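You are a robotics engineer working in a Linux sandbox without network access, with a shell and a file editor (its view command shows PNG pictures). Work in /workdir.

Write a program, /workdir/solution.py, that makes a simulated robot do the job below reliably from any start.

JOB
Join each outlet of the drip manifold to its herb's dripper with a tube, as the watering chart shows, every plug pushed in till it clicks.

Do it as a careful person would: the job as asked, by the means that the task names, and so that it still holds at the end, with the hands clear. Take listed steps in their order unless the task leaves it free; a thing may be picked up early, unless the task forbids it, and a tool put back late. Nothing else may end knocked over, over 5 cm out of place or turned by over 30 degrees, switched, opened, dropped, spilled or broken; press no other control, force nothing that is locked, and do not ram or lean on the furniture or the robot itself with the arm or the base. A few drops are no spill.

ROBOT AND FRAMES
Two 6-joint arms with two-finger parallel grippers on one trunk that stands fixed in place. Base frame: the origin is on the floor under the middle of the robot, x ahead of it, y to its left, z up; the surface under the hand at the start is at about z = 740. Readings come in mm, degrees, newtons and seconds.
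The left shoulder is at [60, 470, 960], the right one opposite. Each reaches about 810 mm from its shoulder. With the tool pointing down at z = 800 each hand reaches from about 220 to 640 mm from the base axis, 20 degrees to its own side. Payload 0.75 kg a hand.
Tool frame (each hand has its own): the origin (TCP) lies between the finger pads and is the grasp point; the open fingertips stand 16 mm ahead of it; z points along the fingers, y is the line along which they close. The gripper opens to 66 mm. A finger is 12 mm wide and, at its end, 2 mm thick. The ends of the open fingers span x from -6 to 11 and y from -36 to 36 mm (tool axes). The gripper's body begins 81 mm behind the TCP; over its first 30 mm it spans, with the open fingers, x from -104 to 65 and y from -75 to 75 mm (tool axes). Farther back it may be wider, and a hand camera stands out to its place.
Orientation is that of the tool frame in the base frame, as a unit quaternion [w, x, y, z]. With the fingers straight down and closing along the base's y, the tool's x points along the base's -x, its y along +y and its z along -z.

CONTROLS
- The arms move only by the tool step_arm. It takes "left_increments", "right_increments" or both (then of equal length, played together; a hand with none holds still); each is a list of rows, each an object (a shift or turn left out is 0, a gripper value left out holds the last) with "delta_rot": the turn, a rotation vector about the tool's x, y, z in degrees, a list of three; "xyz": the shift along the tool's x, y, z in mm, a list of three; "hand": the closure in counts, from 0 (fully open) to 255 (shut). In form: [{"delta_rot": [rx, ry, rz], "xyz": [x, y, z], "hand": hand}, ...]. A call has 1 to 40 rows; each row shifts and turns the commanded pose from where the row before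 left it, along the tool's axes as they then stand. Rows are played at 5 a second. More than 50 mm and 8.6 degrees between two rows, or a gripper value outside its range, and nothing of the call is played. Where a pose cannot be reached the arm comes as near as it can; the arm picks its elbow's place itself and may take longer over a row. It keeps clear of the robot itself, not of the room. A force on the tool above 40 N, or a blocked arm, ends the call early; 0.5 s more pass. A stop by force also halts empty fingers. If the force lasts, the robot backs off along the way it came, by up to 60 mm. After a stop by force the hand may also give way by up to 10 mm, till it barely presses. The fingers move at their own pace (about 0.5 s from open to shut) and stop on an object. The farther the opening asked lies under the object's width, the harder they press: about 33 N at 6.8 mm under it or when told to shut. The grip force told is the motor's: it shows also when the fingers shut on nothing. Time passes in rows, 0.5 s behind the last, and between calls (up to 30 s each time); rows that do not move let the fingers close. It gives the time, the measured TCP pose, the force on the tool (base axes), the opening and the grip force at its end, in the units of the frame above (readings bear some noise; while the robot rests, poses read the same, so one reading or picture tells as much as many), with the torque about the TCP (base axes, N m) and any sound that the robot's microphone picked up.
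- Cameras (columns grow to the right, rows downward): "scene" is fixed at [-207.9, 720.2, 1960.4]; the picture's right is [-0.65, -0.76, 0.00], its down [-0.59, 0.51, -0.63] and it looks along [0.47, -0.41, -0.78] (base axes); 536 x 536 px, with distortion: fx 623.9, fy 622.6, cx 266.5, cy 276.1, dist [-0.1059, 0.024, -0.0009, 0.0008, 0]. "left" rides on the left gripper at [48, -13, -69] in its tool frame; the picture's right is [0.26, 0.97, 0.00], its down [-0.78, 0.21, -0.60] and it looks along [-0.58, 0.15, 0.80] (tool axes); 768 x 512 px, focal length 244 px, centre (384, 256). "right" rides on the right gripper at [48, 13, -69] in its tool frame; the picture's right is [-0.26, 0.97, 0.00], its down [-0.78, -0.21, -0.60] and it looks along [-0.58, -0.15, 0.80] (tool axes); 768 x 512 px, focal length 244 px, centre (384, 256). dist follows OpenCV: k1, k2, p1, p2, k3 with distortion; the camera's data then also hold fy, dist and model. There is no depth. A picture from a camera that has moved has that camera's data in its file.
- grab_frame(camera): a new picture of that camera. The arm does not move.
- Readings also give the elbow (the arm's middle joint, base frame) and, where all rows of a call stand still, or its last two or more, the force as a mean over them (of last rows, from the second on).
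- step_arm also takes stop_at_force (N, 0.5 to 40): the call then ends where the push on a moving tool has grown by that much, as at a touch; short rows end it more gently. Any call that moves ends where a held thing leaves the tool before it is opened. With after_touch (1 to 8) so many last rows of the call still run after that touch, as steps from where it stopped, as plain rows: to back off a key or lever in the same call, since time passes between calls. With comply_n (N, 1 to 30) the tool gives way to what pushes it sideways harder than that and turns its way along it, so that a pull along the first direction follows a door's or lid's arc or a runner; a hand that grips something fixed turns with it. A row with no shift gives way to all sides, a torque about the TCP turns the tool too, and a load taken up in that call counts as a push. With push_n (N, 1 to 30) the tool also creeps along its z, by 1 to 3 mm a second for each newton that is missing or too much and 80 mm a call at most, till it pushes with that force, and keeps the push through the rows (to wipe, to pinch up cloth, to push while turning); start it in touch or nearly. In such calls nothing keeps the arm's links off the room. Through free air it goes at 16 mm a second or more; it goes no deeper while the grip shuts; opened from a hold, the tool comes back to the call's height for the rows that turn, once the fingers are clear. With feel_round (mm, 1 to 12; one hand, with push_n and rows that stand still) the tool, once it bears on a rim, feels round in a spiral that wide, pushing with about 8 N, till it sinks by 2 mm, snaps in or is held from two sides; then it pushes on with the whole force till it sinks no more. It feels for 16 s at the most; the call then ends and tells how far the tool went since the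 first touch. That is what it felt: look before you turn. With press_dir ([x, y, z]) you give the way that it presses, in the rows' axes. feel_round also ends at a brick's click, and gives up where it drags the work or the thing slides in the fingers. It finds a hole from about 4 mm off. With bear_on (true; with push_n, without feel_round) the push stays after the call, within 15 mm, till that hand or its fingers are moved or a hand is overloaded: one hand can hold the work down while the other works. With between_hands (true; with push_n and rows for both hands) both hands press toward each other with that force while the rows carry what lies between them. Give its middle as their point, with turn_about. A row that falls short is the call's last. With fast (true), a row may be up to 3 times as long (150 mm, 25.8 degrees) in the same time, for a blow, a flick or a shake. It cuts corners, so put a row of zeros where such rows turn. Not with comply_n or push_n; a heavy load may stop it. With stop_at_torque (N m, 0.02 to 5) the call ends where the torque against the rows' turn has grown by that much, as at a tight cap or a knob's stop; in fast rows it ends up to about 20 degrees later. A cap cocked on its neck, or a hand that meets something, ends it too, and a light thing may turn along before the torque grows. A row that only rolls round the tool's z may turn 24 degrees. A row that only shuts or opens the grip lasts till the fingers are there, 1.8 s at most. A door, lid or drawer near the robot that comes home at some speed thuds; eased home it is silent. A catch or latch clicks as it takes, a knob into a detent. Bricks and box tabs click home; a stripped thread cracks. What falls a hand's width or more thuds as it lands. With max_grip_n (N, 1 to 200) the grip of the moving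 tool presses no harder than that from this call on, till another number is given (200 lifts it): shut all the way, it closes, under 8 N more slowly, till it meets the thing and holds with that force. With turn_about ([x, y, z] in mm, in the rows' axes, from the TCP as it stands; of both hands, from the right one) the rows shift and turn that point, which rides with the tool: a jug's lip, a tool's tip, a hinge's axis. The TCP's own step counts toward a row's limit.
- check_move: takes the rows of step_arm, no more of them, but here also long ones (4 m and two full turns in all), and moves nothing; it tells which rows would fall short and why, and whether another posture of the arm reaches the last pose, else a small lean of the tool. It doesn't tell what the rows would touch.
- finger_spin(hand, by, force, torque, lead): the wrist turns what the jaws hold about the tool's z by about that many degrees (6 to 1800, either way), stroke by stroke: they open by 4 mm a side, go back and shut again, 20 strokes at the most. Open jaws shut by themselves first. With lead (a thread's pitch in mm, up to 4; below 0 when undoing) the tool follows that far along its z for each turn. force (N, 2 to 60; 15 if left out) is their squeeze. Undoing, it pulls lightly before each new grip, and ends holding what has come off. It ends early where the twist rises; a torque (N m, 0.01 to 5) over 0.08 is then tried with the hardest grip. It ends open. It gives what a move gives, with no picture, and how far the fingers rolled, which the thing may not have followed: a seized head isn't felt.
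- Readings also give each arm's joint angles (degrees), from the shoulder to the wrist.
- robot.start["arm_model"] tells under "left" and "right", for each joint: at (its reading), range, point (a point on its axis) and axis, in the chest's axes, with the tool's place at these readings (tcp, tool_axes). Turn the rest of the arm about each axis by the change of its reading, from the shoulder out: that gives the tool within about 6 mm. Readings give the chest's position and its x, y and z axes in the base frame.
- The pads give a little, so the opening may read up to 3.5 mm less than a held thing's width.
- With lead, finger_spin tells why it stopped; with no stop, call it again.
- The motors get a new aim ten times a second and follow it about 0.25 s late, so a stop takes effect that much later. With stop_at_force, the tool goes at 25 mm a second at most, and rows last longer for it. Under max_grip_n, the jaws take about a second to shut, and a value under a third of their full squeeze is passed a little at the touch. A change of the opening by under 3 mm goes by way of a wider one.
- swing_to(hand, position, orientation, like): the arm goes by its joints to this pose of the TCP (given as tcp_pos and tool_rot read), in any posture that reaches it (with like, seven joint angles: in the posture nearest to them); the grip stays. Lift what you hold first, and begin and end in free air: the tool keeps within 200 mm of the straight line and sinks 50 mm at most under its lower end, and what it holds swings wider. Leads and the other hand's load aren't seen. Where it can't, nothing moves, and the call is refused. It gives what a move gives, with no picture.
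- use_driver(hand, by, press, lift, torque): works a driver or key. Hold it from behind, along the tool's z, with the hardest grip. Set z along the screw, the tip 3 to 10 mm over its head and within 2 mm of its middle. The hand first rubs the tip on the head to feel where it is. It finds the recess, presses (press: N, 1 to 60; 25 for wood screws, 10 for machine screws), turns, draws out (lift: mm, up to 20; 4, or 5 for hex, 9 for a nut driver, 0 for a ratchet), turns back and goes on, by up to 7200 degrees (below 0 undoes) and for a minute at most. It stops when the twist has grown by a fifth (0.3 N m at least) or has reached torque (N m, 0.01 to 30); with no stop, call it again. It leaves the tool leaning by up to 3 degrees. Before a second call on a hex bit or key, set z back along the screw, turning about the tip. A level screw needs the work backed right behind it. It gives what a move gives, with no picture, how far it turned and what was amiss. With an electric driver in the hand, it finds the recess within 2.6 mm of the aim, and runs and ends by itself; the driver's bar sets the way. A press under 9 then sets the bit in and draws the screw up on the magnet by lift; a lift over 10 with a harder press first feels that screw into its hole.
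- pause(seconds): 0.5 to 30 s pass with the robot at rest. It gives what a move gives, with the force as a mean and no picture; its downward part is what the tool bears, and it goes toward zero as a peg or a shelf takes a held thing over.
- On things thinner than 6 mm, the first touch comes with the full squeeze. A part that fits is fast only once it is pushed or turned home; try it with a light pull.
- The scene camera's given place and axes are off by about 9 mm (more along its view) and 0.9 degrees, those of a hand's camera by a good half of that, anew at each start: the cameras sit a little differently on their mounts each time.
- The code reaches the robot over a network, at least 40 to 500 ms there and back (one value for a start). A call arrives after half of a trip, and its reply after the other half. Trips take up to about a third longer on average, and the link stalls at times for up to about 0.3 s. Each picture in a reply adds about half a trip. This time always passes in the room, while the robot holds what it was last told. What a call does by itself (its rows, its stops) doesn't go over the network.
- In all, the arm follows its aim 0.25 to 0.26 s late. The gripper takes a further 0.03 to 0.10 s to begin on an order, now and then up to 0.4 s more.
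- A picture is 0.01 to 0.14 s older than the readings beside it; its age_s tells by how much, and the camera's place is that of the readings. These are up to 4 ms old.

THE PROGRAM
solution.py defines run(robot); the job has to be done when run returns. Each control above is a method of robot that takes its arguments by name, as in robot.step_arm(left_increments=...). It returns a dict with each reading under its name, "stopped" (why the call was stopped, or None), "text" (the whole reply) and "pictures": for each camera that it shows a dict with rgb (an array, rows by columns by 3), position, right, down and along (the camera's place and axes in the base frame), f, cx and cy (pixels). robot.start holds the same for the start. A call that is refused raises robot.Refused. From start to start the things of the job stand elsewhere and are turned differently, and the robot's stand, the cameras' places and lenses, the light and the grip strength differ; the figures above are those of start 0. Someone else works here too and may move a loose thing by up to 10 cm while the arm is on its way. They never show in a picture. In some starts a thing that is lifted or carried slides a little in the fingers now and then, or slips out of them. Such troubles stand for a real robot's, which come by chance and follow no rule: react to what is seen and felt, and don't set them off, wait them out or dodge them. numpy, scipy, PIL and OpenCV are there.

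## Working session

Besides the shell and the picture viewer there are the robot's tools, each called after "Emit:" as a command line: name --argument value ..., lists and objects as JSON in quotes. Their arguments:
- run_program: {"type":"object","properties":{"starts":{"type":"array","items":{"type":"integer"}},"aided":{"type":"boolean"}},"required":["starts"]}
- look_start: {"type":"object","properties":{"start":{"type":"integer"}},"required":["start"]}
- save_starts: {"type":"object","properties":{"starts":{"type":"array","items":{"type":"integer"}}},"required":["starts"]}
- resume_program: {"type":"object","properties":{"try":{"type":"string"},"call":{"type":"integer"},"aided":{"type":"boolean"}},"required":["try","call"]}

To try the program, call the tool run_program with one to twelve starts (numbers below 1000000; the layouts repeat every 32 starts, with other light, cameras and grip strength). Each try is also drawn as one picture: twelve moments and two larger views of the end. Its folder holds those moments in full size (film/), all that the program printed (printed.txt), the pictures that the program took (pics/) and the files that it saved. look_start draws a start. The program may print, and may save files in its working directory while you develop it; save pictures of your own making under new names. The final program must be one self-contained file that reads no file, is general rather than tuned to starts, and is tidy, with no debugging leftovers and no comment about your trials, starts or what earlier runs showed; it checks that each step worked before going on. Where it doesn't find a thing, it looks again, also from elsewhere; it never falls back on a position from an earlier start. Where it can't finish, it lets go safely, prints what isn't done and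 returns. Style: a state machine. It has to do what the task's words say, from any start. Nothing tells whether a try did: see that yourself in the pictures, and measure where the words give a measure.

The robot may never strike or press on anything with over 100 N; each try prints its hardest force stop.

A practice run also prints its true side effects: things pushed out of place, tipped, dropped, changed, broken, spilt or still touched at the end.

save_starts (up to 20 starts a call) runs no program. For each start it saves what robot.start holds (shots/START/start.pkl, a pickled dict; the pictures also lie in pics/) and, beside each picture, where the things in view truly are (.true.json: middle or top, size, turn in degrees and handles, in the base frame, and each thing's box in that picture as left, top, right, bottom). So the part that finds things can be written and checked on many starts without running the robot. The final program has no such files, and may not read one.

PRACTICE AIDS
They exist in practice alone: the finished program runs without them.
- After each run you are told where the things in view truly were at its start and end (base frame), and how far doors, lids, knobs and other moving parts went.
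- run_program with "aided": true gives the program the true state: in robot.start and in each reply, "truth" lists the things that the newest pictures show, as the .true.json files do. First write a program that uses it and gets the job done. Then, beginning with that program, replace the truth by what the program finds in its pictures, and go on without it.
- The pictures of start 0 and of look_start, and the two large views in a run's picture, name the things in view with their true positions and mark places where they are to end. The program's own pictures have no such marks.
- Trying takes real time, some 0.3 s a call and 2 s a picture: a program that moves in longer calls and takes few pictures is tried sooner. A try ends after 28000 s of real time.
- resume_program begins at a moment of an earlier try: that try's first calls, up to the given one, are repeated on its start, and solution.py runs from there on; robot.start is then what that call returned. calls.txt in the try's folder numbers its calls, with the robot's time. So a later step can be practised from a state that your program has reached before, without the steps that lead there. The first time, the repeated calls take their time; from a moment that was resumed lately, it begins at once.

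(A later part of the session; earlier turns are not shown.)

```bash
cd /workdir/dev/src; cat a_head.py b_arm.py z_dev.py
```

```text
"""Joins each outlet of the drip manifold to its herb's dripper, as the chart shows.

The hands share the work on a tube. One picks it up at one end and lets the other plug hang,
where the second hand takes it. That plug goes into the dripper while the other end is held
up; then the left hand pushes the other plug into the outlet.

Lengths are in mm, angles in degrees, forces in newtons; places are in the base frame.
"""
from dataclasses import dataclass, field, replace
from enum import Enum, auto
from itertools import combinations, product

import cv2
import numpy as np
from scipy.optimize import least_squares, linear_sum_assignment, minimize
from scipy.spatial.distance import cdist
from scipy.spatial.transform import Rotation

TABLE_Z = 740.0
UP = np.array([0.0, 0.0, 1.0])


class Setback(Exception):
    """A step did not have the result that it should have had."""


class Tangle(Setback):
    """A hand has more than one tube."""


class Moved(Setback):
    """A socket is not where it was."""


# ---------------------------------------------------------------------------------- geometry

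def unit(vector):
    vector = np.asarray(vector, float)
    return vector / np.linalg.norm(vector, axis=-1, keepdims=True)


def norm(vector):
    return float(np.linalg.norm(vector))


def turn(rotation_vector):
    return cv2.Rodrigues(np.radians(np.asarray(rotation_vector, float)))[0]


def turn_of(matrix):
    return np.degrees(Rotation.from_matrix(matrix).as_rotvec())


def about_y(angle):
    c, s = np.cos(np.radians(angle)), np.sin(np.radians(angle))
    return np.array([[c, 0, s], [0, 1, 0], [-s, 0, c]])


def about_z(angle):
    c, s = np.cos(np.radians(angle)), np.sin(np.radians(angle))
    return np.array([[c, -s, 0], [s, c, 0], [0, 0, 1]])


def heading(azimuth):
    return about_z(azimuth)[:, 0]


def azimuth_of(vector):
    return float(np.degrees(np.arctan2(vector[1], vector[0])))


def angle_between(a, b):
    return float(np.degrees(np.arccos(np.clip(unit(a) @ unit(b), -1, 1))))


def aligning(a, b):
    """The smallest rotation that takes direction a to direction b."""
    axis = np.cross(a, b)
    return turn(axis / max(norm(axis), 1e-9) * angle_between(a, b))


def pointing(azimuth, pitch):
    """Tool axes: the fingers are raised by pitch from straight down, the camera below them."""
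    return about_z(azimuth) @ about_y(-pitch) @ np.diag([-1.0, 1.0, -1.0])


# -------------------------------------------------------------------------------------- arms

UPPER_ARM, ELBOW_OFFSET, FOREARM, HAND = 305.9, 11.31, 300.0, 199.8
JOINT_LOW = np.array([-170, -100, 5, -165, 5, -167.0])
JOINT_HIGH = np.array([170, 67, 170, 165, 119, 167.0])
DEAD_BAND = np.array([0.27, 0.66, 0.38, 0.15, 0.15, 0.15])
FINGER_TIP, PAD_MIDDLE, FULL_OPENING = 16.0, 2.5, 66.0
LEAST_ELBOW_BEND, LEAST_WRIST_BEND, MOST_WRIST_ROLL = 38.0, 14.0, 145.0
TUBE_OPENING, PLUG_OPENING = (1.2, 6.0), (10.0, 14.5)


class Arm:
    """One arm with its hand and camera.

    joints is what the motors read, offsets what they are off by, and aim what they were last
    told; position and axes are the best knowledge of the true tool pose. load is the pose, in
    the tool frame, of the plug that is held: by itself (by_plug) or by the tube behind it.
    """

    def __init__(self, robot, side):
        self.robot, self.side, self.partner = robot, side, None
        self.sign = 1 if side == "left" else -1
        self.shoulder = np.array([60.0, 470.0 * self.sign, 960.0])
        self.offsets = np.zeros(6)
        self.tool_shift = np.zeros(3)
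        self.colour_gains = np.ones(3, np.float32)
        self.load, self.by_plug, self.clicked = None, False, False
        position, axes = self.take_readings(robot.start)
        self.aim = self.joints.copy()
        camera = robot.start["pictures"][side]
        self.told_mount = (axes.T @ (np.array(camera["position"]) - position),
                           axes.T @ camera_axes(camera))
        self.mount = self.told_mount

    def forward(self, joints):
        waist = about_z(joints[0])
        forearm = waist @ about_y(joints[1] + joints[2])
        axes = forearm @ about_z(joints[3]) @ about_y(joints[4]) @ about_z(joints[5])
        elbow = self.shoulder + UPPER_ARM * (waist @ about_y(joints[1] + ELBOW_OFFSET))[:, 2]
        return elbow + FOREARM * forearm[:, 2] + HAND * axes[:, 2], axes

    def true_pose(self, joints):
        position, axes = self.forward(joints + self.offsets)
        return position + axes @ self.tool_shift, axes

    def solution(self, position, axes):
        """The joint readings at which the tool truly has this pose, or None.

        The wrist is always bent the same way, since the arm cannot be led through its straight posture.
        """
        wrist = position - axes @ (self.tool_shift + [0, 0, HAND]) - self.shoulder
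        span = norm(wrist)
        if not 150 < span < UPPER_ARM + FOREARM - 4:
            return None
        lean = np.degrees(np.arctan2(np.hypot(wrist[0], wrist[1]), wrist[2]))
        upper, fore = (np.degrees(np.arccos((a * a + span * span - b * b) / (2 * a * span)))
                       for a, b in ((UPPER_ARM, FOREARM), (FOREARM, UPPER_ARM)))
        rest = (about_z(azimuth_of(wrist)) @ about_y(lean + fore)).T @ axes
        joints = np.array([azimuth_of(wrist), lean - upper - ELBOW_OFFSET, upper + fore + ELBOW_OFFSET,
                           azimuth_of(rest[:, 2]), angle_between(rest[:, 2], UP),
                           azimuth_of([-rest[2, 0], rest[2, 1]])]) - self.offsets
        return joints if (joints > JOINT_LOW).all() and (joints < JOINT_HIGH).all() else None

    def reaches_easily(self, position, axes):
        """Whether the elbow and the wrist also have room to move on from this pose."""
        joints = self.solution(position, axes)
        return (joints is not None and joints[2] > LEAST_ELBOW_BEND and joints[4] > LEAST_WRIST_BEND
                and abs(joints[3]) < MOST_WRIST_ROLL)

    def eased(self, position, axes):
        """The nearest pose in easy reach: with the fingers lowered or raised, or nearer the shoulder."""
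        level, inward = unit(np.cross(UP, position - self.shoulder)), unit(self.shoulder - position)
        for dip, back in sorted(product((0, 8, 16, 24, 32, 45, -10, -20), range(0, 121, 15)),
                                key=lambda change: abs(change[0]) + change[1]):
            pose = position + back * inward, turn(dip * level) @ axes
            if self.reaches_easily(*pose):
                return pose
        raise Setback(f"the {self.side} arm does not get near {np.round(position)}")

    def route(self, start, position, axes):
        """Joint readings that lead to this pose: the wrist turns evenly, the tool's point goes straight."""
        goal, first = self.solution(position, axes), self.true_pose(start)[0]
        if goal is None:
            raise Setback(f"the {self.side} arm does not reach {np.round(position)}")
        count = int(max(norm(position - first) / 70, np.abs(goal - start).max() / 25)) + 1
        way = []
        for share in np.arange(1, count) / count:
            joints = start + share * (goal - start)
            for _ in range(3):
                rates = self.jacobian(joints)[:3, :3]
                miss = first + share * (position - first) - self.true_pose(joints)[0]
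                joints[:3] += np.linalg.solve(rates.T @ rates + 0.3 * np.eye(3), rates.T @ miss)
            way.append(np.clip(joints, JOINT_LOW, JOINT_HIGH))
        return way + [goal]

    def jacobian(self, joints):
        """Shift and turn of the tool for a degree of each joint."""
        position, axes = self.forward(joints)
        columns = []
        for step in 0.01 * np.eye(6):
            moved, turned = self.forward(joints + step)
            spin = turned @ axes.T
            columns.append(np.r_[moved - position,
                                 np.degrees([spin[2, 1], spin[0, 2], spin[1, 0]])])
        return np.array(columns).T / 0.01

    def _matched(self, joints, position, axes):
        """The coarse joint readings, trimmed to agree with the finer pose reading."""
        model_position, model_axes = self.forward(joints)
        miss = np.r_[position - model_position, turn_of(axes @ model_axes.T)]
        weight = np.array([5, 5, 5, 12, 12, 12.0])
        system = np.vstack([self.jacobian(joints) * weight[:, None], 3 * np.eye(6)])
        return joints + np.linalg.lstsq(system, np.r_[miss * weight, np.zeros(6)], rcond=None)[0]

    def take_readings(self, reply):
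        w, x, y, z = reply[self.side + "_tool_rot"]
        axes = Rotation.from_quat([x, y, z, w]).as_matrix()
        position = np.array(reply[self.side + "_tcp_pos"], float)
        joints = np.delete(np.array(reply[self.side + "_joint angles"], float), 2)
        joints *= [self.sign * -1, 1, 1, self.sign * -1, 1, self.sign * -1]
        self.joints = self._matched(joints, position, axes)
        self.opening = float(reply[self.side + "_gripper_width"])
        return position, axes

    @property
    def position(self):
        return self.true_pose(self.joints)[0]

    @property
    def axes(self):
        return self.true_pose(self.joints)[1]

    @property
    def pose(self):
        return self.true_pose(self.joints)

    def look(self):
        camera = self.robot.grab_frame(camera=self.side)["pictures"][self.side]
        axes = camera_axes(camera) @ self.told_mount[1].T
        position = np.array(camera["position"]) - axes @ self.told_mount[0]
        self.joints = self._matched(self.joints, position, axes)
        return Picture(self, camera)

    def rows_through(self, way):
        poses = [self.forward(joints) for joints in way]
        return [{"xyz": (axes.T @ (next_position - position)).tolist(),
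                 "delta_rot": turn_of(axes.T @ next_axes).tolist()}
                for (position, axes), (next_position, next_axes) in zip(poses, poses[1:])]

    def row_counts(self, way, step):
        """How many rows it takes to get to each point of the way."""
        counts, pieces = [0], 4
        for start, goal in zip(way, way[1:]):
            sizes = [max(norm(row["xyz"]) / step, norm(row["delta_rot"]) / 6.5)
                     for row in self.rows_through(np.linspace(start, goal, pieces + 1))]
            counts.append(counts[-1] + max(pieces * max(sizes), np.abs(goal - start).max() / 10, 0.01))
        return counts

    def move(self, *poses, **options):
        return travel(*({self: pose} for pose in poses), **options)

    def settle(self, position, axes, tolerance, step=15):
        """Moves to a pose and makes up for what friction leaves over; gives the miss that remains."""
        for _ in range(4):
            self.move((position, axes), step=step)
            miss = norm((self.position - position) * [1, 1, 0.6])
            if miss < tolerance:
                break
        return miss

    def sinking(self):
        """How the tool shifts for each mm that the shoulder alone lowers it."""
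        shift = self.jacobian(self.joints)[:3, 1]
        return shift / -shift[2]

    def bear_down(self, rest, depth, wiggle=0.0):
        """Aims the tool this far under its place at the joint readings rest, or above it if negative.

        Only the shoulder is led on. That way the soft arm bears straight down, with about a newton
        for each mm that it is held back. A wiggle of the other large joints frees what sticks.
        """
        aim = rest.copy()
        aim[1] += np.sign(depth) * DEAD_BAND[1] - depth / self.jacobian(rest)[2, 1]
        way = list(np.linspace(self.aim, aim, int(abs(aim[1] - self.aim[1]) / 0.4) + 2))
        if wiggle:
            way += [aim + wiggle * np.array([x, 0, y, 0, 0, 0]) for x, y, _ in map(heading, range(0, 720, 60))]
        self.aim = aim
        play({self: self.rows_through(way + [aim])})

    def relax(self):
        """Stops pressing on what the hand touches."""
        play({self: self.rows_through([self.aim, self.joints])})
        self.aim = self.joints.copy()

    def open_to(self, opening):
        self.load = None
        play({self: [{"hand": round(255 * (1 - opening / FULL_OPENING))}]})

    def rest(self, seconds):
        reply = self.robot.pause(seconds=seconds)
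        self.take_readings(reply)
        self.partner.take_readings(reply)

    @property
    def holds(self):
        """Whether the fingers are still as far apart as the load needs."""
        low, high = PLUG_OPENING if self.by_plug else TUBE_OPENING
        return self.load is not None and low < self.opening < high


def play(rows, **options):
    """Plays rows on one or both arms; a stop leaves the aims where the arms are."""
    first_arm = next(iter(rows))
    for first in range(0, max(map(len, rows.values())), 40):
        reply = first_arm.robot.step_arm(**{arm.side + "_increments": own[first:first + 40]
                                            for arm, own in rows.items()}, **options)
        first_arm.take_readings(reply)
        first_arm.partner.take_readings(reply)
        first_arm.clicked |= "snap" in str(reply.get("heard"))
        if reply["stopped"]:
            for arm in rows:
                arm.aim = arm.joints.copy()
            break
    return reply


def travel(*legs, step=40, touching=False, **options):
    """Moves through the legs, each of which gives a tool pose for the arms that move in it.

    Each joint is aimed beyond its goal by what friction holds it back. What it misses all the
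    same corrects the aim, unless the hand is meant to end up touching something.
    """
    arms = {arm for leg in legs for arm in leg}
    aims = {arm: arm.aim for arm in arms}
    goals = {arm: arm.joints for arm in arms}
    gains = {arm: np.zeros(6) for arm in arms}
    rows = {arm: [] for arm in arms}
    for leg in legs:
        ways = {arm: [aims[arm]] for arm in arms}
        for arm, pose in leg.items():
            for joints in arm.route(goals[arm], *pose):
                goals[arm], change = joints, joints - goals[arm]
                aims[arm] = np.where(np.abs(change) > 0.1, joints + DEAD_BAND * np.sign(change), aims[arm])
                gains[arm] = np.maximum(gains[arm], np.interp(np.abs(change), (0.1, 0.11, 5), (0, 0.7, 1)))
                ways[arm].append(aims[arm])
        counts = {arm: arm.row_counts(ways[arm], step) for arm in arms}
        total = int(max(own[-1] for own in counts.values())) + 1
        for arm in arms:
            moments = np.linspace(0, counts[arm][-1], total + 1)
            rows[arm] += arm.rows_through(np.transpose([np.interp(moments, counts[arm], joint)
                                                        for joint in np.transpose(ways[arm])]))
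    for arm in arms:
        arm.aim = aims[arm]
    reply = play(rows, **options)
    if reply["stopped"] and not touching:
        raise Setback(f"a move was stopped: {reply['stopped']}")
    if not touching:
        for arm in arms:
            arm.aim = arm.aim + gains[arm] * (arm.joints - goals[arm])
    return reply




# ---- development wrapper (not part of the final program)
import pickle, traceback, sys, time as _time
np.set_printoptions(precision=1, suppress=True, linewidth=200)
RESUME = None
STOP_CALL, STOP_SETBACKS, STOP_TUBES, EXPERIMENTS, TROUBLE = 900, 12, 6, 0, False
_EXP = [0]
_OUT = open('out.txt', 'w'); _LOG = []; _N = [0, 0, 0.0]; _T0 = _time.time()
def say(*a): _OUT.write(' '.join(map(str, a)) + '\n'); _OUT.flush()
_print = print
def print(*a): _print(f'[{_N[0]}]', *(str(x)[:70] for x in a)); say('!!', *a)
class _Proxy:
    def __init__(s, r): s.r, s.start, s.Refused, s.truth = r, r.start, r.Refused, None
    def __getattr__(s, n):
        f = getattr(s.r, n)
        def g(**k):
            r = f(**k); _N[0] += 1
            if n == 'grab_frame':
                _N[1] += 1; s.truth = r.get('truth')
            else:
                s.last = r; _N[2] = r['time']; t = f'{_N[0]} t={r["time"]:.0f}'
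                for side in ('left', 'right'):
                    if side + '_increments' in k:
                        t += f" {side[0]}{len(k[side + '_increments'])} {np.array(r[side + '_tcp_pos']).round().astype(int)} F={np.array(r[side + '_wrist_force']).round().astype(int)} w={r[side + '_gripper_width']}"
                extra = [l for l in r['text'].split('\n') if not l.startswith(('time', 'left_', 'right_', 'chest', 'left joints', 'right joints'))]
                say(t, *extra)
                if r.get('heard') and 'snap' not in str(r['heard']): _print(f"[{_N[0]}] heard", r.get('heard'))
            return r
        return g
def _plain(v):
    if isinstance(v, Plug): return ('Plug', v.__dict__)
    return v
def _rich(v):
    return Plug(**v[1]) if isinstance(v, tuple) and v and isinstance(v[0], str) else v
def _state(job):
    d = {k: v for k, v in job.__dict__.items() if k not in ('robot', 'advance', 'left', 'right', 'arms', 'rows', 'outlets', 'drippers')}
    return dict(job={k: _plain(v) for k, v in d.items()}, arms={a.side: {k: _plain(v) for k, v in a.__dict__.items() if k not in ('robot', 'partner')} for a in job.arms},
                rows=[(r.middle, r.azimuth, set(r.taken)) for r in job.rows])
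def _restore(job, d):
    for k, v in d['job'].items(): setattr(job, k, _rich(v))
    for a in job.arms: a.__dict__.update({k: _rich(v) for k, v in d['arms'][a.side].items()})
    for r, v in zip(job.rows, d['rows']): r.middle, r.azimuth, r.taken = v
def _spy(name, fmt, owner=None):
    f = getattr(owner, name) if owner else globals()[name]
    def g(*a, **k):
        r = f(*a, **k)
        try: say('   ', name, fmt(r, *a, **k))
        except Exception as e: say('    spy failed', name, repr(e))
        return r
    if owner: setattr(owner, name, g)
    else: globals()[name] = g
_pl = lambda p: f'{p.middle} {np.round(p.axis * 100).astype(int)} q={p.quality:.2f}'
_spy('plugs_in_air', lambda r, *a: '; '.join(map(_pl, r)) + ' exp ' + _pl(a[1]))
_spy('merged', lambda r, *a: _pl(r))
_spy('plug_in_hand', lambda r, *a: ' exp '.join(f'{r.middle} pitch {r.pitch:.0f} q={r.quality:.2f}' for r in (r, a[1])))
_TOP = []
_spy('socket_top', lambda r, *a: _TOP.insert(0, r) or f'{r} moved {r - a[2]}')
_spy('follow_row', lambda r, *a: f'{a[1].middle} {a[1].azimuth:.1f}')
_spy('plugs_on_table', lambda r, *a: '; '.join(map(_pl, r)))
_spy('best_pick', lambda r, *a: f'{_pl(r.plug)} -> {r.point} tail {r.tail} open {r.opening} cost {r.cost:.1f} z {np.round(r.axes[:, 2] * 100)}' if r else 'none', Job)
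_spy('calibrate_joints', lambda r, *a: ' '.join(str(x.offsets) for x in a[0]) + ' ' + ' '.join(f'{x.middle} {x.azimuth:.0f}' for x in a[1:3]))
_spy('adjust', lambda r, *a: f'n={len(r)} med={np.median(r):.2f} p80={np.percentile(r, 80):.2f}')
_spy('match_labels', lambda r, *a: r)
_spy('settle', lambda r, *a, **k: a[0].position - a[1], Arm)
def _tip(a): return (a.load.carried_by(*a.pose).along(STEM_TIP) - _TOP[0]) @ about_z(azimuth_of(a.axes[:, 2]))
_spy('sightings', lambda r, *a: f'{a[1].name} {[n for n, _ in r]}')
_spy('sits_in', lambda r, *a: f'{a[1]} {r}')
def run(robot):
    rb = _Proxy(robot); job = Job(rb); state = State.SURVEY; states = {}
    look = Arm.look
    def look2(s):
        p = look(s); say(f'{_N[0]} PIC {_N[1] - 1} {s.side}', *[(*map(int, t['centre']), t['tilt']) for t in rb.truth or [] if t['name'] == 'tube plug' and t['centre'][2] > 845])
        _LOG.append(dict(call=_N[0], side=s.side, joints=p.joints, opening=p.opening, focal=p.focal, centre=p.centre, truth=rb.truth)); return p
    Arm.look = look2
    import os, re
    number = int(re.findall(r'start(\d+)', os.getcwd() + ' start99')[0]); say('cwd', os.getcwd())
    rng = np.random.default_rng(int(abs(robot.start['left_tcp_pos'][0]) * 10))
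    bear = Arm.bear_down
    def bear2(a, rest, depth, wiggle=0.0):
        if not _TOP: return bear(a, rest, depth, wiggle)
        t0, c0 = _tip(a), a.clicked; bear(a, rest, depth, wiggle)
        say('    BEAR', a.side[0], 'd' if _TOP[0][2] > 805 else 'o', f'{depth:.0f} {wiggle}', 'snap' if a.clicked and not c0 else '----', 'before', t0, 'after', _tip(a), 'F', rb.last[a.side + '_wrist_force'], a.load.middle, round(a.load.pitch), 'az', round(azimuth_of(a.axes[:, 2])))
    Arm.bear_down = bear2
    feel = feel_into_hole
    def feel2(a):
        t0, n0 = _tip(a), _N[0]; feel(a)
        say('    FEEL', a.side[0], 'd' if _TOP[0][2] > 805 else 'o', 'snap' if a.clicked else '----', 'calls', _N[0] - n0, 'before', t0, 'after', _tip(a), a.load.middle, round(a.load.pitch), 'az', round(azimuth_of(a.axes[:, 2])))
    globals()['feel_into_hole'] = feel2
    meetings = MEETINGS
    def slip(a):
        load = a.load; say('FORCED SLIP', a.side); _print(f'[{_N[0]}] forced slip', a.side)
        a.open_to(30); a.rest(1); a.open_to(0); a.load = load
    done = set()
    def trouble(state):
        count = len(job.outlets.taken)
        if not TROUBLE or job.outlet is None or not job.open_ends: return
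        if 'half' not in done and count >= 1 and job.half_done and state is State.PRESENT and job.loaded:
            done.add('half'); slip(job.loaded[0])
        elif 'whole' not in done and count >= 2 and not job.half_done and state is State.TAKE and job.loaded and number % 2:
            done.add('whole'); slip(job.loaded[0])
        elif 'moved' not in done and count >= 2 and not job.half_done and state is State.CARRY and not number % 2:
            done.add('moved'); job.drippers.middle = job.drippers.middle + [-12, 22]; _print(f'[{_N[0]}] forced shift')
    if RESUME:
        name, d = pickle.load(open(f'/workdir/runs/{RESUME[0]}/log.pkl', 'rb'))[1][RESUME[1]]
        _restore(job, d); state = State[name]; _N[0] = RESUME[1]
    advance = job.advance
    def advance2(state):
        if _N[0] > STOP_CALL or job.setbacks > STOP_SETBACKS or (STOP_TUBES < 6 and len(job.outlets.taken) >= STOP_TUBES): _print('dev stop'); return State.DONE
        trouble(state)
        if state in (State.FETCH, State.SWAP):
            swap = (len(job.outlets.taken) + number) % 2
            globals()['MEETINGS'] = (meetings[1], meetings[0], *meetings[2:]) if swap else meetings
        if state is State.TAKE and not job.half_done: say('MEET', variant(MEETINGS, job.repeats), job.repeats)
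        states[_N[0]] = (state.name, pickle.loads(pickle.dumps(_state(job))))
        say(f'== {state.name} call {_N[0]} outlet {job.outlet} real {_time.time() - _T0:.0f}'); return advance(state)
    job.advance = advance2
    try:
        job.run(state)
    except Exception:
        say(traceback.format_exc()); _print(traceback.format_exc()[-600:])
    states[10 ** 6] = ('DONE', _state(job))
    _print('taken', sorted(job.outlets.taken), sorted(job.drippers.taken), f'calls {_N[0]} pics {_N[1]} t {_N[2]:.0f} real {_time.time() - _T0:.0f}')
    pickle.dump((_LOG, states), open('log.pkl', 'wb'))
```

```bash
cd /workdir/dev/src; cat k_poses.py e_plugs.py
```

```text
# ------------------------------------------------------------------------------------- poses

# A view is the place of the hand, and the azimuth and pitch of its fingers.
TABLE_VIEWS = {"left": [((380, 420, 1000), -15, 2), ((490, 420, 1000), -15, 10)],
               "right": [((380, -250, 1000), 15, 2), ((490, -250, 1000), 15, 10)]}
MIDDLE_VIEWS = {"left": [((335, 130, 1020), -20, -2), ((430, 190, 1030), -35, 10)],
                "right": [((335, -20, 1020), 20, -2), ((430, -50, 1030), 35, 10)]}
ROW_VIEWS = {"left": [((470, 250, 930), -65, 35), ((410, 120, 980), -15, 16), ((440, 110, 960), -15, 40)],
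             "right": [((470, -120, 930), 65, 35), ((390, 20, 950), 35, 28), ((430, 50, 960), 25, 50)]}
LABEL_VIEWS = {"left": ((370, 130, 890), -15, 55), "right": ((370, 10, 890), 15, 55)}
CHART_VIEW = ((380, 0, 960), 8, 72)
VIEW_SHIFTS = ((0, 0, 0), (-30, 35, 20), (25, -35, 25), (-45, -20, 45))


def variant(choices, attempt):
    return choices[attempt % len(choices)]


def view_pose(view, shift=(0, 0, 0)):
    place, azimuth, pitch = view
    return np.add(place, shift, dtype=float), pointing(azimuth, pitch)


def inward_pose(arm, place, azimuth, pitch):
    """The hand at this place, turned by azimuth toward the other hand's side."""
    return arm.eased(np.array(place, float), pointing(-arm.sign * azimuth, pitch))


def shifted(pose, shift):
    return pose[0] + shift, pose[1]


def upright(grip, middle, azimuth, pitch=None):
    """The tool pose that has the held plug at this place: upright, unless a pitch is given."""
    axes = pointing(azimuth, grip.pitch if pitch is None else pitch)
    return middle - axes @ grip.middle, axes


def first_with_room(arm, poses, partner_pose=None):
    for pose in poses:
        if has_room(arm, pose, arm.opening, partner_pose):
            return pose
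    raise Setback(f"the {arm.side} hand has no room for the next step")


def escort_pose(arm, partner_pose):
    """A pose that keeps the held end high, and the tube slack, while the other hand has this one."""
    azimuth = azimuth_of(partner_pose[0] - arm.shoulder)
    spans = (((120, 170), (160, 150), (200, 120), (240, 100)) if arm.by_plug else
             ((115, 220), (160, 205), (195, 185), (230, 160), (260, 120)))
    return first_with_room(arm, ((partner_pose[0] + rise * UP - back * heading(azimuth), pointing(azimuth, pitch))
                                 for back, rise in spans
                                 for pitch in ((25, 35, 45, 15) if arm.by_plug else (45, 55, 65, 35, 25))),
                           partner_pose)


def side_by_side(lower, upper):
    """A leg that ends with both hands before the manifold, where they can pass each other."""
    return {lower: inward_pose(lower, (330, 125 * lower.sign, 1030), 45, 35),
            upper: inward_pose(upper, (310, 95 * upper.sign, 1170), 45, 35)}


def park(arm):
    """Takes the empty hand back, up and out to its own side."""
    home = inward_pose(arm, (340, 50 + 300 * arm.sign, 1030), 15, 15)
    if norm(arm.position - home[0]) > 30:
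        back = shifted(arm.pose, -70 * arm.axes[:, 2])
        raised = shifted(back, max(950 - back[0][2], 0) * UP)
        arm.move(*(arm.eased(*pose) for pose in (back, raised) if pose[0][2] < 1100), home)


# ---------------------------------------------------------------------- taking over in the air

GRIP_PITCHES, TUBE_PITCH, TAKING_OPENING = (50, 56, 62, 68), 85, 44.0
LEEWAY = np.array([0, -8, 8, -17, 17])


def plug_grip(pitch):
    """A plug in the tool frame, held well, that stands upright at this pitch."""
    axis = about_y(pitch) @ UP
    return Plug(GRIP_POINT + 4.5 * axis, axis)


def tube_grip(tail):
    """A plug in the tool frame when the fingers are about to shut on its tube, this far behind it."""
    axis = about_y(TUBE_PITCH) @ UP
    return Plug(GRIP_POINT + [0, 0, 1.5] + tail * axis, axis)


def pose_facing(arm, middle, azimuths, gap):
    """A pose from which the camera sees a hanging plug, with the fingers this far short of it."""
    return first_with_room(arm, (upright(plug_grip(pitch), middle - gap * heading(azimuth), azimuth)
                                 for pitch in (57, 45, 33) for azimuth in azimuths))


def taking_pose(plug, gap, grip, azimuth, share):
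    """The pose this far short of gripping a hanging plug, which follows a share of its sideways lean."""
    side, tail = heading(azimuth + 90), (grip.middle - GRIP_POINT) @ grip.axis
    tilt = aligning(-UP, plug.axis - (1 - share) * (plug.axis @ side) * side)
    axes = tilt @ pointing(azimuth, grip.pitch)
    return plug.along(-tail) - gap * tilt @ heading(azimuth) - axes @ grip.along(-tail), axes


def way_to_take(arm, plug, grips, azimuths):
    """The grip, azimuth and share with which the hand best gets at the hanging plug."""
    shares = 0.7, 1, 0.3
    for ranks in sorted(np.ndindex(len(grips), len(azimuths), len(shares)), key=lambda r: 2 * r[0] + r[1] + r[2] / 2):
        way = [choices[rank] for choices, rank in zip((grips, azimuths, shares), ranks)]
        if all(has_room(arm, taking_pose(plug, gap, *way), TAKING_OPENING) for gap in (-5, 30)):
            return way
    raise Setback(f"the {arm.side} hand does not get at the hanging plug")


def take_plug(arm, side_view, grips, azimuths):
    """Closes in on a hanging plug, watching it all the way, and grips it."""
    plug = side_view[1]
    grip, azimuth, share = way_to_take(arm, plug, grips, azimuths)
    arm.move(*(arm.eased(*taking_pose(plug, gap, grip, azimuth, share)) for gap in (80, 25)), step=15)
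    plug = merged([side_view, sight_plug(arm, plug, 30)])
    arm.open_to(TAKING_OPENING)
    grip, azimuth, share = way_to_take(arm, plug, sorted(grips, key=lambda other: other is not grip),
                                       azimuth + np.array([0, 9, -9]))
    for gaps, tolerance in (((20, 0), 3), ((0,), 4), ((0,), 5), ((0,), 7)):
        arm.move(*(arm.eased(*taking_pose(plug, gap, grip, azimuth, share)) for gap in gaps), step=15)
        view = sight_plug(arm, plug, 30)
        plug, both = view[1], merged([side_view, view])
        if norm(both.middle - plug.middle) < 9:
            plug = Plug((both.middle + plug.middle) / 2, both.axis)
        own = plug.seen_from(*arm.pose)
        if norm((own.middle - grip.middle) * [1, 0.5, 1]) < tolerance and abs(own.pitch - grip.pitch) < 2 * tolerance:
            break
    else:
        raise Setback("the plug does not come between the fingers")
    arm.open_to(0)
    arm.load, arm.by_plug = plug_in_hand(arm.look(), own.between_pads()), True
    if not arm.holds:
        raise Setback("the fingers have not shut on the plug")


def take_tube(arm, plug, tails, azimuths):
    """Grips the tube a little above this plug; where the fingers miss it, they feel farther and nearer."""
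    way = way_to_take(arm, plug, [tube_grip(tail) for tail in tails], azimuths)
    arm.move(arm.eased(*taking_pose(plug, 60, *way)), step=25)
    for gap in (0, -10, 10):
        arm.open_to(TAKING_OPENING)
        arm.move(taking_pose(plug, gap, *way), step=15)
        arm.open_to(0)
        arm.load, arm.by_plug = hanging_by_tube(way[0].middle[0] - PAD_MIDDLE), False
        if arm.holds:
            return
    raise Setback("the fingers have not shut on the tube")


# ---------------------------------------------------------------------------------- plugging in

STEM_TIP, HOVER = PLUG_LENGTH / 2 + STEM_LENGTH, 2.5
PUSHES = ((14, 0), (21, 0), (22, 0.8), (30, 0.8))


def approach(arm, grip, row, number):
    """The azimuth at which the hand best pushes a plug, gripped like this, home; or None."""
    seat = row.sockets()[number] + SEAT_HEIGHT * UP
    lowest_finger_point = (finger_outline(0, 1)[0] - grip.middle) @ grip.axis
    off_the_pads = norm(np.cross(GRIP_POINT - grip.middle, grip.axis))
    if 28 < grip.pitch < 78 and lowest_finger_point < SEAT_HEIGHT - 0.5 and off_the_pads < 10.2:
        for slant in row.slants:
            azimuth = row.azimuth + 90 - arm.sign * slant
            if all(arm.reaches_easily(*upright(grip, seat + shift, azimuth))
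                   for shift in (10 * heading(azimuth), 25 * UP)):
                return azimuth
    return None


def pose_over(arm, top, azimuth, height, pitch=None):
    """The pose that has the stem's tip this high over a socket's top."""
    return upright(arm.load, top + (STEM_TIP + height) * UP, azimuth, pitch)


def stem_tip(arm):
    return arm.load.carried_by(*arm.pose).along(STEM_TIP)


def hover_over(arm, point, azimuth):
    """Brings the stem's tip to rest where the shoulder can lower it onto this point.

    The joints move in small jerks, so that can take several tries.
    """
    for height, tolerance in ((11, 0), (6, 0), *((HOVER, miss) for miss in (1, 1, 1.2, 1.2, 1.5, 1.5, 2.5))):
        slope = arm.sinking() * [1, 1, 0]
        arm.move(pose_over(arm, point - (HOVER + 0.5) * slope, azimuth, height), step=6)
        tip = stem_tip(arm) - point
        if norm((tip + (tip[2] + 0.5) * slope)[:2]) < tolerance:
            return
    raise Setback("the plug does not come to rest over its socket")


def feel_into_hole(arm):
    """Feels round on the socket till the stem sinks, and pushes it on.

    If the search runs out of time, a stop at the next touch ends its push.
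    """
    down = arm.axes.T @ -UP
    if not play({arm: [{}] * 8}, press_dir=down.tolist(), push_n=15, feel_round=4.5)["stopped"]:
        play({arm: [{"xyz": (2 * down).tolist()}] * 10}, stop_at_force=1)


def push_home(arm, top, azimuth):
    """Sets the stem on the socket and pushes till the plug clicks; one that sticks gets harder pushes."""
    arm.clicked = False
    hover_over(arm, top, azimuth)
    arm.bear_down(arm.joints.copy(), stem_tip(arm)[2] - top[2] + 5)
    feel_into_hole(arm)
    rest = arm.joints.copy()
    for depth, wiggle in PUSHES:
        tip = stem_tip(arm) - top
        if not arm.clicked and norm(tip[:2]) < 6.5 and -14 < tip[2] < -3:
            arm.bear_down(rest, depth, wiggle)
    arm.relax()
    if not arm.clicked:
        arm.load.quality = 0
        pull_up(arm)
        raise Setback("the plug has not clicked")


def pull_up(arm):
    """Draws the held plug up out of its socket, pulling ever harder; tells whether it has come."""
    rest, level = arm.joints.copy(), arm.position[2]
    for depth, wiggle in ((14, 0), (18, 0.8), (26, 0.8)):
        arm.bear_down(rest, -depth, wiggle)
        if arm.position[2] > level + 11:
            arm.move((arm.position + 15 * UP, arm.axes), step=10)
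            return True
    arm.relax()
    return False
# ------------------------------------------------------------------------------------- plugs

PLUG_RADIUS, PLUG_LENGTH = 7.0, 24.0
STEM_LENGTH, BOOT_LENGTH, TUBE_RADIUS = 10.0, 8.0, 3.0
GRIP_POINT = np.array([PAD_MIDDLE, 0, 5.5])


@dataclass
class Plug:
    """The middle of a plug's orange body, and the direction from its tube to its stem."""
    middle: np.ndarray
    axis: np.ndarray
    quality: float = 1.0

    def along(self, distance):
        return self.middle + distance * self.axis

    @property
    def pitch(self):
        """Of a plug in the tool frame: the pitch of the fingers at which it stands upright."""
        return float(np.degrees(np.arctan2(self.axis[0], self.axis[2])))

    def seen_from(self, position, axes):
        return Plug(axes.T @ (self.middle - position), axes.T @ self.axis, self.quality)

    def between_pads(self):
        """Of a plug in the tool frame: as it sits once the fingers have shut on it."""
        return Plug(self.middle * [1, 0, 1], unit(self.axis * [1, 0, 1]))

    def carried_by(self, position, axes):
        return Plug(position + axes @ self.middle, axes @ self.axis, self.quality)


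def vividness(rgb):
    """How pure an orange this is. Glare makes the plugs paler, and overexposure a pale yellow."""
    level = rgb[..., 0]
    chroma, clipped = level - rgb[..., 2], ramp(level, 238, 252)
    hue = (rgb[..., 1] - rgb[..., 2]) / np.maximum(chroma, 1)
    purity = (chroma - 18 * clipped) / (np.minimum(level, 180) + 12 - 125 * clipped)
    return (np.clip(purity, 0, 0.8) * ramp(level, 18, 34)
            * ramp(hue, 0.26, 0.36) * ramp(hue - 0.8 * clipped, 0.72, 0.62))


def orange(rgb):
    return ramp(vividness(rgb), 0.3, 0.48)


def darkness(image):
    """How much darker than their surroundings the narrow things in a flattened picture are."""
    grey = cv2.GaussianBlur(image.mean(2), (0, 0), 1)
    return 1 - grey / (cv2.morphologyEx(grey, cv2.MORPH_CLOSE, np.ones((21, 21))) + 1)


def orange_spots(picture, least, floors=(0.39,)):
    """The pixels of each patch that is more vivid than one of the floors."""
    image, spots = vividness(cv2.GaussianBlur(picture.rgb, (0, 0), 0.8)), []
    for floor in floors:
        mask = (image > floor).astype(np.uint8)
        for operation in (cv2.MORPH_CLOSE, cv2.MORPH_OPEN):
            mask = cv2.morphologyEx(mask, operation, np.ones((3, 3), np.uint8))
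        _, labels, stats, _ = cv2.connectedComponentsWithStats(mask, connectivity=4)
        spots += [np.argwhere(labels[y:y + h, x:x + w] == i)[:, ::-1] + [x, y]
                  for i, (x, y, w, h, area) in enumerate(stats) if i and area >= least]
    return spots


def body_outline(plug, picture):
    """Pixels along the outline of the plug's orange: side, stem end, side, tube end.

    An end face that does not face down shines grey when seen at a low angle, and is then left out.
    """
    sight = picture.position - plug.middle
    height = sight @ plug.axis
    toward = sight - height * plug.axis
    grazing = np.arccos(min(PLUG_RADIUS / norm(toward), 0.9))
    toward = unit(toward)
    aside = np.cross(plug.axis, toward)
    half, line, arc = PLUG_LENGTH / 2, np.linspace(-0.85, 0.85, 9), np.linspace(-0.8, 0.8, 9)

    def rim(end):
        faces_camera = height * end > half + 0.3 * norm(sight) * (end * plug.axis[2] > -0.4)
        return np.pi - arc * (np.pi - grazing) if faces_camera else arc * grazing

    angles = np.r_[np.full(9, -grazing), rim(1), np.full(9, grazing), rim(-1)[::-1]]
    heights = half * np.r_[line, np.ones(9), -line, -np.ones(9)]
    return picture.project(plug.middle + heights[:, None] * plug.axis + PLUG_RADIUS
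                           * (np.cos(angles)[:, None] * toward + np.sin(angles)[:, None] * aside))


def body_edges(plug, picture, window, blocked):
    """Where the orange ends, across each pixel of the outline: edges, normals and weights.

    Where it fades out slowly, that is glare on the plug and counts for little.
    """
    outline = body_outline(plug, picture)
    normals = unit(np.gradient(outline.reshape(4, 9, 2), axis=1).reshape(-1, 2)[:, ::-1] * [1, -1])
    normals *= np.sign(((outline - outline.mean(0)) * normals).sum(1))[:, None]
    steps = np.arange(-window - 3, window + 3.01, 0.5)
    colours = sample(picture.rgb, outline[:, None] + steps[:, None] * normals[:, None])
    likeness = ramp(vividness(colours), 0.15, 0.65)
    places = np.arange(6, len(steps) - 6)
    drop = sum(likeness[:, places - k] - likeness[:, places + k] for k in (1, 2, 4, 6)) / 4
    change = np.linalg.norm(colours[:, places + 1] - colours[:, places - 1], axis=2)
    best = (drop * (change + 10) * (1 - 0.2 * np.abs(steps[places]) / window)).argmax(1)
    each = np.arange(len(outline))
    near = colours[each[:, None], places[best][:, None] + np.arange(-5, 6)]
    contrast = near[:, 0] - near[:, -1]
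    inside = ((near - near[:, -1:]) * contrast[:, None]).sum(2) / ((contrast ** 2).sum(1) + 1)[:, None]
    offset = steps[places[best]] + 0.5 * (np.clip(inside, 0, 1).sum(1) - 5.5)
    edges = outline + offset[:, None] * normals
    across = sample(picture.rgb, edges[:, None] + np.array([-3, -1, 1, 3])[:, None] * normals[:, None])
    sharpness = (np.linalg.norm(across[:, 2] - across[:, 1], axis=1)
                 / (np.linalg.norm(across[:, 3] - across[:, 0], axis=1) + 1))
    paler = across[:, 3].min(1) > across[:, 0].min(1) + 40
    glare = paler * ramp(sharpness, 0.62, 0.45)
    return edges, normals, (ramp(drop[each, best], 0.15, 0.4) * (1 - 0.9 * glare)
                            * picture.shows(edges, blocked, 1))


def fit_plug(guess, pictures, stiffness, windows=(6, 3, 2), blocked=(1, -1)):
    """The pose of the plug that best explains its outline in the pictures.

    stiffness(plug) gives further residuals for what is known beforehand; blocked names the
    fingers that can hide the plug. The quality is the share of the outline that was found.
    """
    first = unit(np.cross(guess.axis, np.eye(3)[np.abs(guess.axis).argmin()]))
    leans = np.radians([first, np.cross(guess.axis, first)])

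    def posed(values):
        return Plug(guess.middle + values[:3], unit(guess.axis + values[3:] @ leans))

    values = np.zeros(5)
    for window in windows:
        found = [body_edges(posed(values), picture, window, blocked) for picture in pictures]

        def residuals(trial):
            plug = posed(trial)
            return np.concatenate([2 * weights * ((body_outline(plug, picture) - edges) * normals).sum(1)
                                   for picture, (edges, normals, weights) in zip(pictures, found)]
                                  + [stiffness(plug)])

        fit = least_squares(residuals, values, loss="soft_l1", max_nfev=15, xtol=1e-3, ftol=1e-3)
        values = fit.x
    weights = np.concatenate([weights for _, _, weights in found])
    plug = posed(values)
    slack = max(2.5, 1.4 * pictures[0].focal / norm(plug.middle - pictures[0].position))
    plug.quality = float(((weights > 0.5) & (np.abs(fit.fun[:len(weights)]) < slack)).mean())
    return plug


def lying_plugs(picture, around, reach):
    """Rough poses of the level plug bodies near a place; each may point either way."""
    half = int(reach) + 22
    origin = around - [half, half, 0]
    image, shown = picture.flatten(origin, [1, 0, 0], [0, 1, 0], 2 * half + 1, 2 * half + 1)
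    colour = cv2.morphologyEx(orange(image) * shown.astype(np.float32), cv2.MORPH_CLOSE, np.ones((3, 3)))
    y, x = np.mgrid[-22:23, -22:23]
    azimuths, scores = np.arange(0, 180, 10), []
    for cos, sin, _ in map(heading, azimuths):
        along, aside = np.abs(x * cos + y * sin), np.abs(y * cos - x * sin)
        body, ends, sides = (part / part.sum() for part in ((along < 12) & (aside < 6.5),
                                                            (np.abs(along - 18) < 3) & (aside < 6),
                                                            (along < 12) & (np.abs(aside - 9.5) < 1.5)))
        scores.append(cv2.filter2D(colour, -1, body - 0.6 * ends - 0.5 * sides))
    score, best = np.max(scores, 0), np.argmax(scores, 0)
    peaks = np.argwhere((score > 0.45) & (score == cv2.dilate(score, np.ones((13, 13)))))
    return [Plug(origin + [x, y, 0], heading(azimuths[best[y, x]]), score[y, x]) for y, x in peaks]


def tube_likeness(picture, plug):
    """How unbroken a dark line leaves the plug at its tube end."""
    aside = unit(np.cross(plug.middle - picture.position, plug.axis))
    image, _ = picture.flatten(plug.middle - 25 * aside, -plug.axis, aside, 60, 51)
    along = np.arange(16.0, 44.0)
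    lines = [np.c_[along, 25 + shift + slope * (along - 12) + bend * (along - 12) ** 2]
             for shift in (-1, 0, 1) for slope in (-0.15, 0, 0.15) for bend in np.linspace(-0.008, 0.008, 7)]
    dark = sample(darkness(image), np.array(lines))
    return (dark.mean(1) + dark[:, :7].mean(1) + np.percentile(dark, 10, axis=1)).max() / 3


def plugs_on_table(picture, around=None, reach=np.inf):
    """The plugs that lie on the table; if a place is given, those within reach of it."""
    height = TABLE_Z + PLUG_RADIUS
    guesses, plugs = [], []
    for pixels in orange_spots(picture, 15):
        points = picture.at_height(pixels, height)
        middle, size = points.mean(0), np.ptp(points, axis=0).max()
        if (size < 80 and norm(middle - picture.position) < 480
                and (around is None or norm(middle - around) < reach + size / 2)):
            guesses += lying_plugs(picture, middle, size / 2)
    for guess in sorted(guesses, key=lambda guess: -guess.quality):
        if all(norm(guess.middle - plug.middle) > 12 for plug in plugs):
            body = fit_plug(guess, [picture], lambda plug: [2 * (plug.middle[2] - height),
                                                            80 * plug.axis[2]], (4, 3, 2))
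            behind, ahead = (tube_likeness(picture, Plug(body.middle, way * body.axis)) for way in (1, -1))
            if body.quality > 0.45 and max(behind, ahead) > 0.25:
                sureness = ramp(abs(behind - ahead), -0.05, 0.15)
                plugs.append(Plug(body.middle, body.axis * (1 if behind > ahead else -1),
                                  body.quality * sureness))
    return plugs


def plugs_in_air(picture, expected, reach):
    """The plugs within reach of the expected one that point about as it does, the likeliest first."""
    guesses = [expected]
    for pixels in orange_spots(picture, 60, (0.39, 0.6)):
        rays = picture.ray(pixels)
        sight = unit(rays.mean(0))
        endwise = sight @ expected.axis
        sidewise = (1 - endwise ** 2) ** 0.5
        longest = np.linalg.eigh(np.cov(rays.T))[1][:, -1]
        distance = (PLUG_LENGTH * sidewise + 1.2 * PLUG_RADIUS * abs(endwise)) / np.ptp(rays @ longest)
        axis = endwise * sight + sidewise * longest * np.sign(longest @ expected.axis)
        guess = Plug(picture.position + distance * sight,
                     axis if angle_between(axis, expected.axis) < 70 else expected.axis)
        if norm(guess.middle - expected.middle) < reach + 0.25 * distance:
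            guesses.append(guess)
    plugs = [fit_plug(guess, [picture], lambda plug: 6 * (plug.axis - expected.axis)) for guess in guesses]
    return sorted((plug for plug in plugs if plug.quality > 0.42 and norm(plug.middle - expected.middle) < reach),
                  key=lambda plug: norm(plug.middle - expected.middle) / reach - 3 * plug.quality)


def sight_plug(arm, expected, reach):
    """A view of the hanging plug: the place of the camera, and the plug as seen from there."""
    for _ in range(2):
        picture = arm.look()
        found = plugs_in_air(picture, expected, reach)
        if found:
            return picture.position, found[0]
        arm.rest(1)
    raise Setback("the hanging plug is not seen")


def still_plug(arm, expected, reach):
    """The hanging plug once it has stopped swinging."""
    before = None
    for _ in range(10):
        picture = arm.look()
        plug = next(iter(plugs_in_air(picture, expected, reach)), None)
        if plug and before and angle_between(plug.middle - picture.position, before.middle - picture.position) < 0.6:
            return plug
        before = plug
        arm.rest(0.5 if plug else 2)
    raise Setback("the hanging plug does not come to rest")


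def merged(views):
    """One plug from several views, the nearest last; each tells far more across its line of sight than along it."""
    def blend(vectors, trust):
        sights = [unit(plug.middle - camera) for camera, plug in views]
        weights = [np.eye(3) - (1 - trust) * np.outer(sight, sight) for sight in sights]
        weights[-1] *= 4
        return np.linalg.solve(sum(weights), sum(map(np.matmul, weights, vectors)))

    return Plug(blend([plug.middle for _, plug in views], 0.025),
                unit(blend([plug.axis for _, plug in views], 0.08)))


def plug_in_hand(picture, expected):
    """The pose in the tool frame of the plug between the shut fingers; it may have slid or turned."""
    pose = picture.tool_position, picture.tool_axes
    near_finger = (1 if picture.arm.mount[0][1] > 0 else -1,)

    def fitted(guess, windows, trust):
        def flat_between_pads(plug):
            own = plug.seen_from(*pose)
            return np.r_[5 * own.middle[1], 150 * own.axis[1], 60 * trust * (own.axis - guess.axis),
                         trust * (own.middle - guess.middle)]

        return fit_plug(guess.carried_by(*pose), [picture], flat_between_pads, windows,
                        near_finger).seen_from(*pose)

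    plug = fitted(expected, (5, 3, 2), 0.25)
    if min(plug.quality, expected.quality) < 0.45:
        moved = max((fitted(Plug(GRIP_POINT + about_y(pivot) @ (expected.along(slide) - GRIP_POINT),
                                 about_y(pivot) @ expected.axis), (10, 5, 3, 2), 0.1)
                     for pivot in (0, 22, -22, 44, -44) for slide in (0, -7, 7)), key=lambda plug: plug.quality)
        plug = moved if moved.quality > plug.quality + 0.05 else plug
    if plug.quality < 0.35:
        raise Setback("the plug is not clearly seen between the fingers")
    if norm(plug.middle - expected.middle) < 2.5 and angle_between(plug.axis, expected.axis) < 6:
        return Plug((plug.middle + expected.middle) / 2, unit(plug.axis + expected.axis), plug.quality)
    return plug
```

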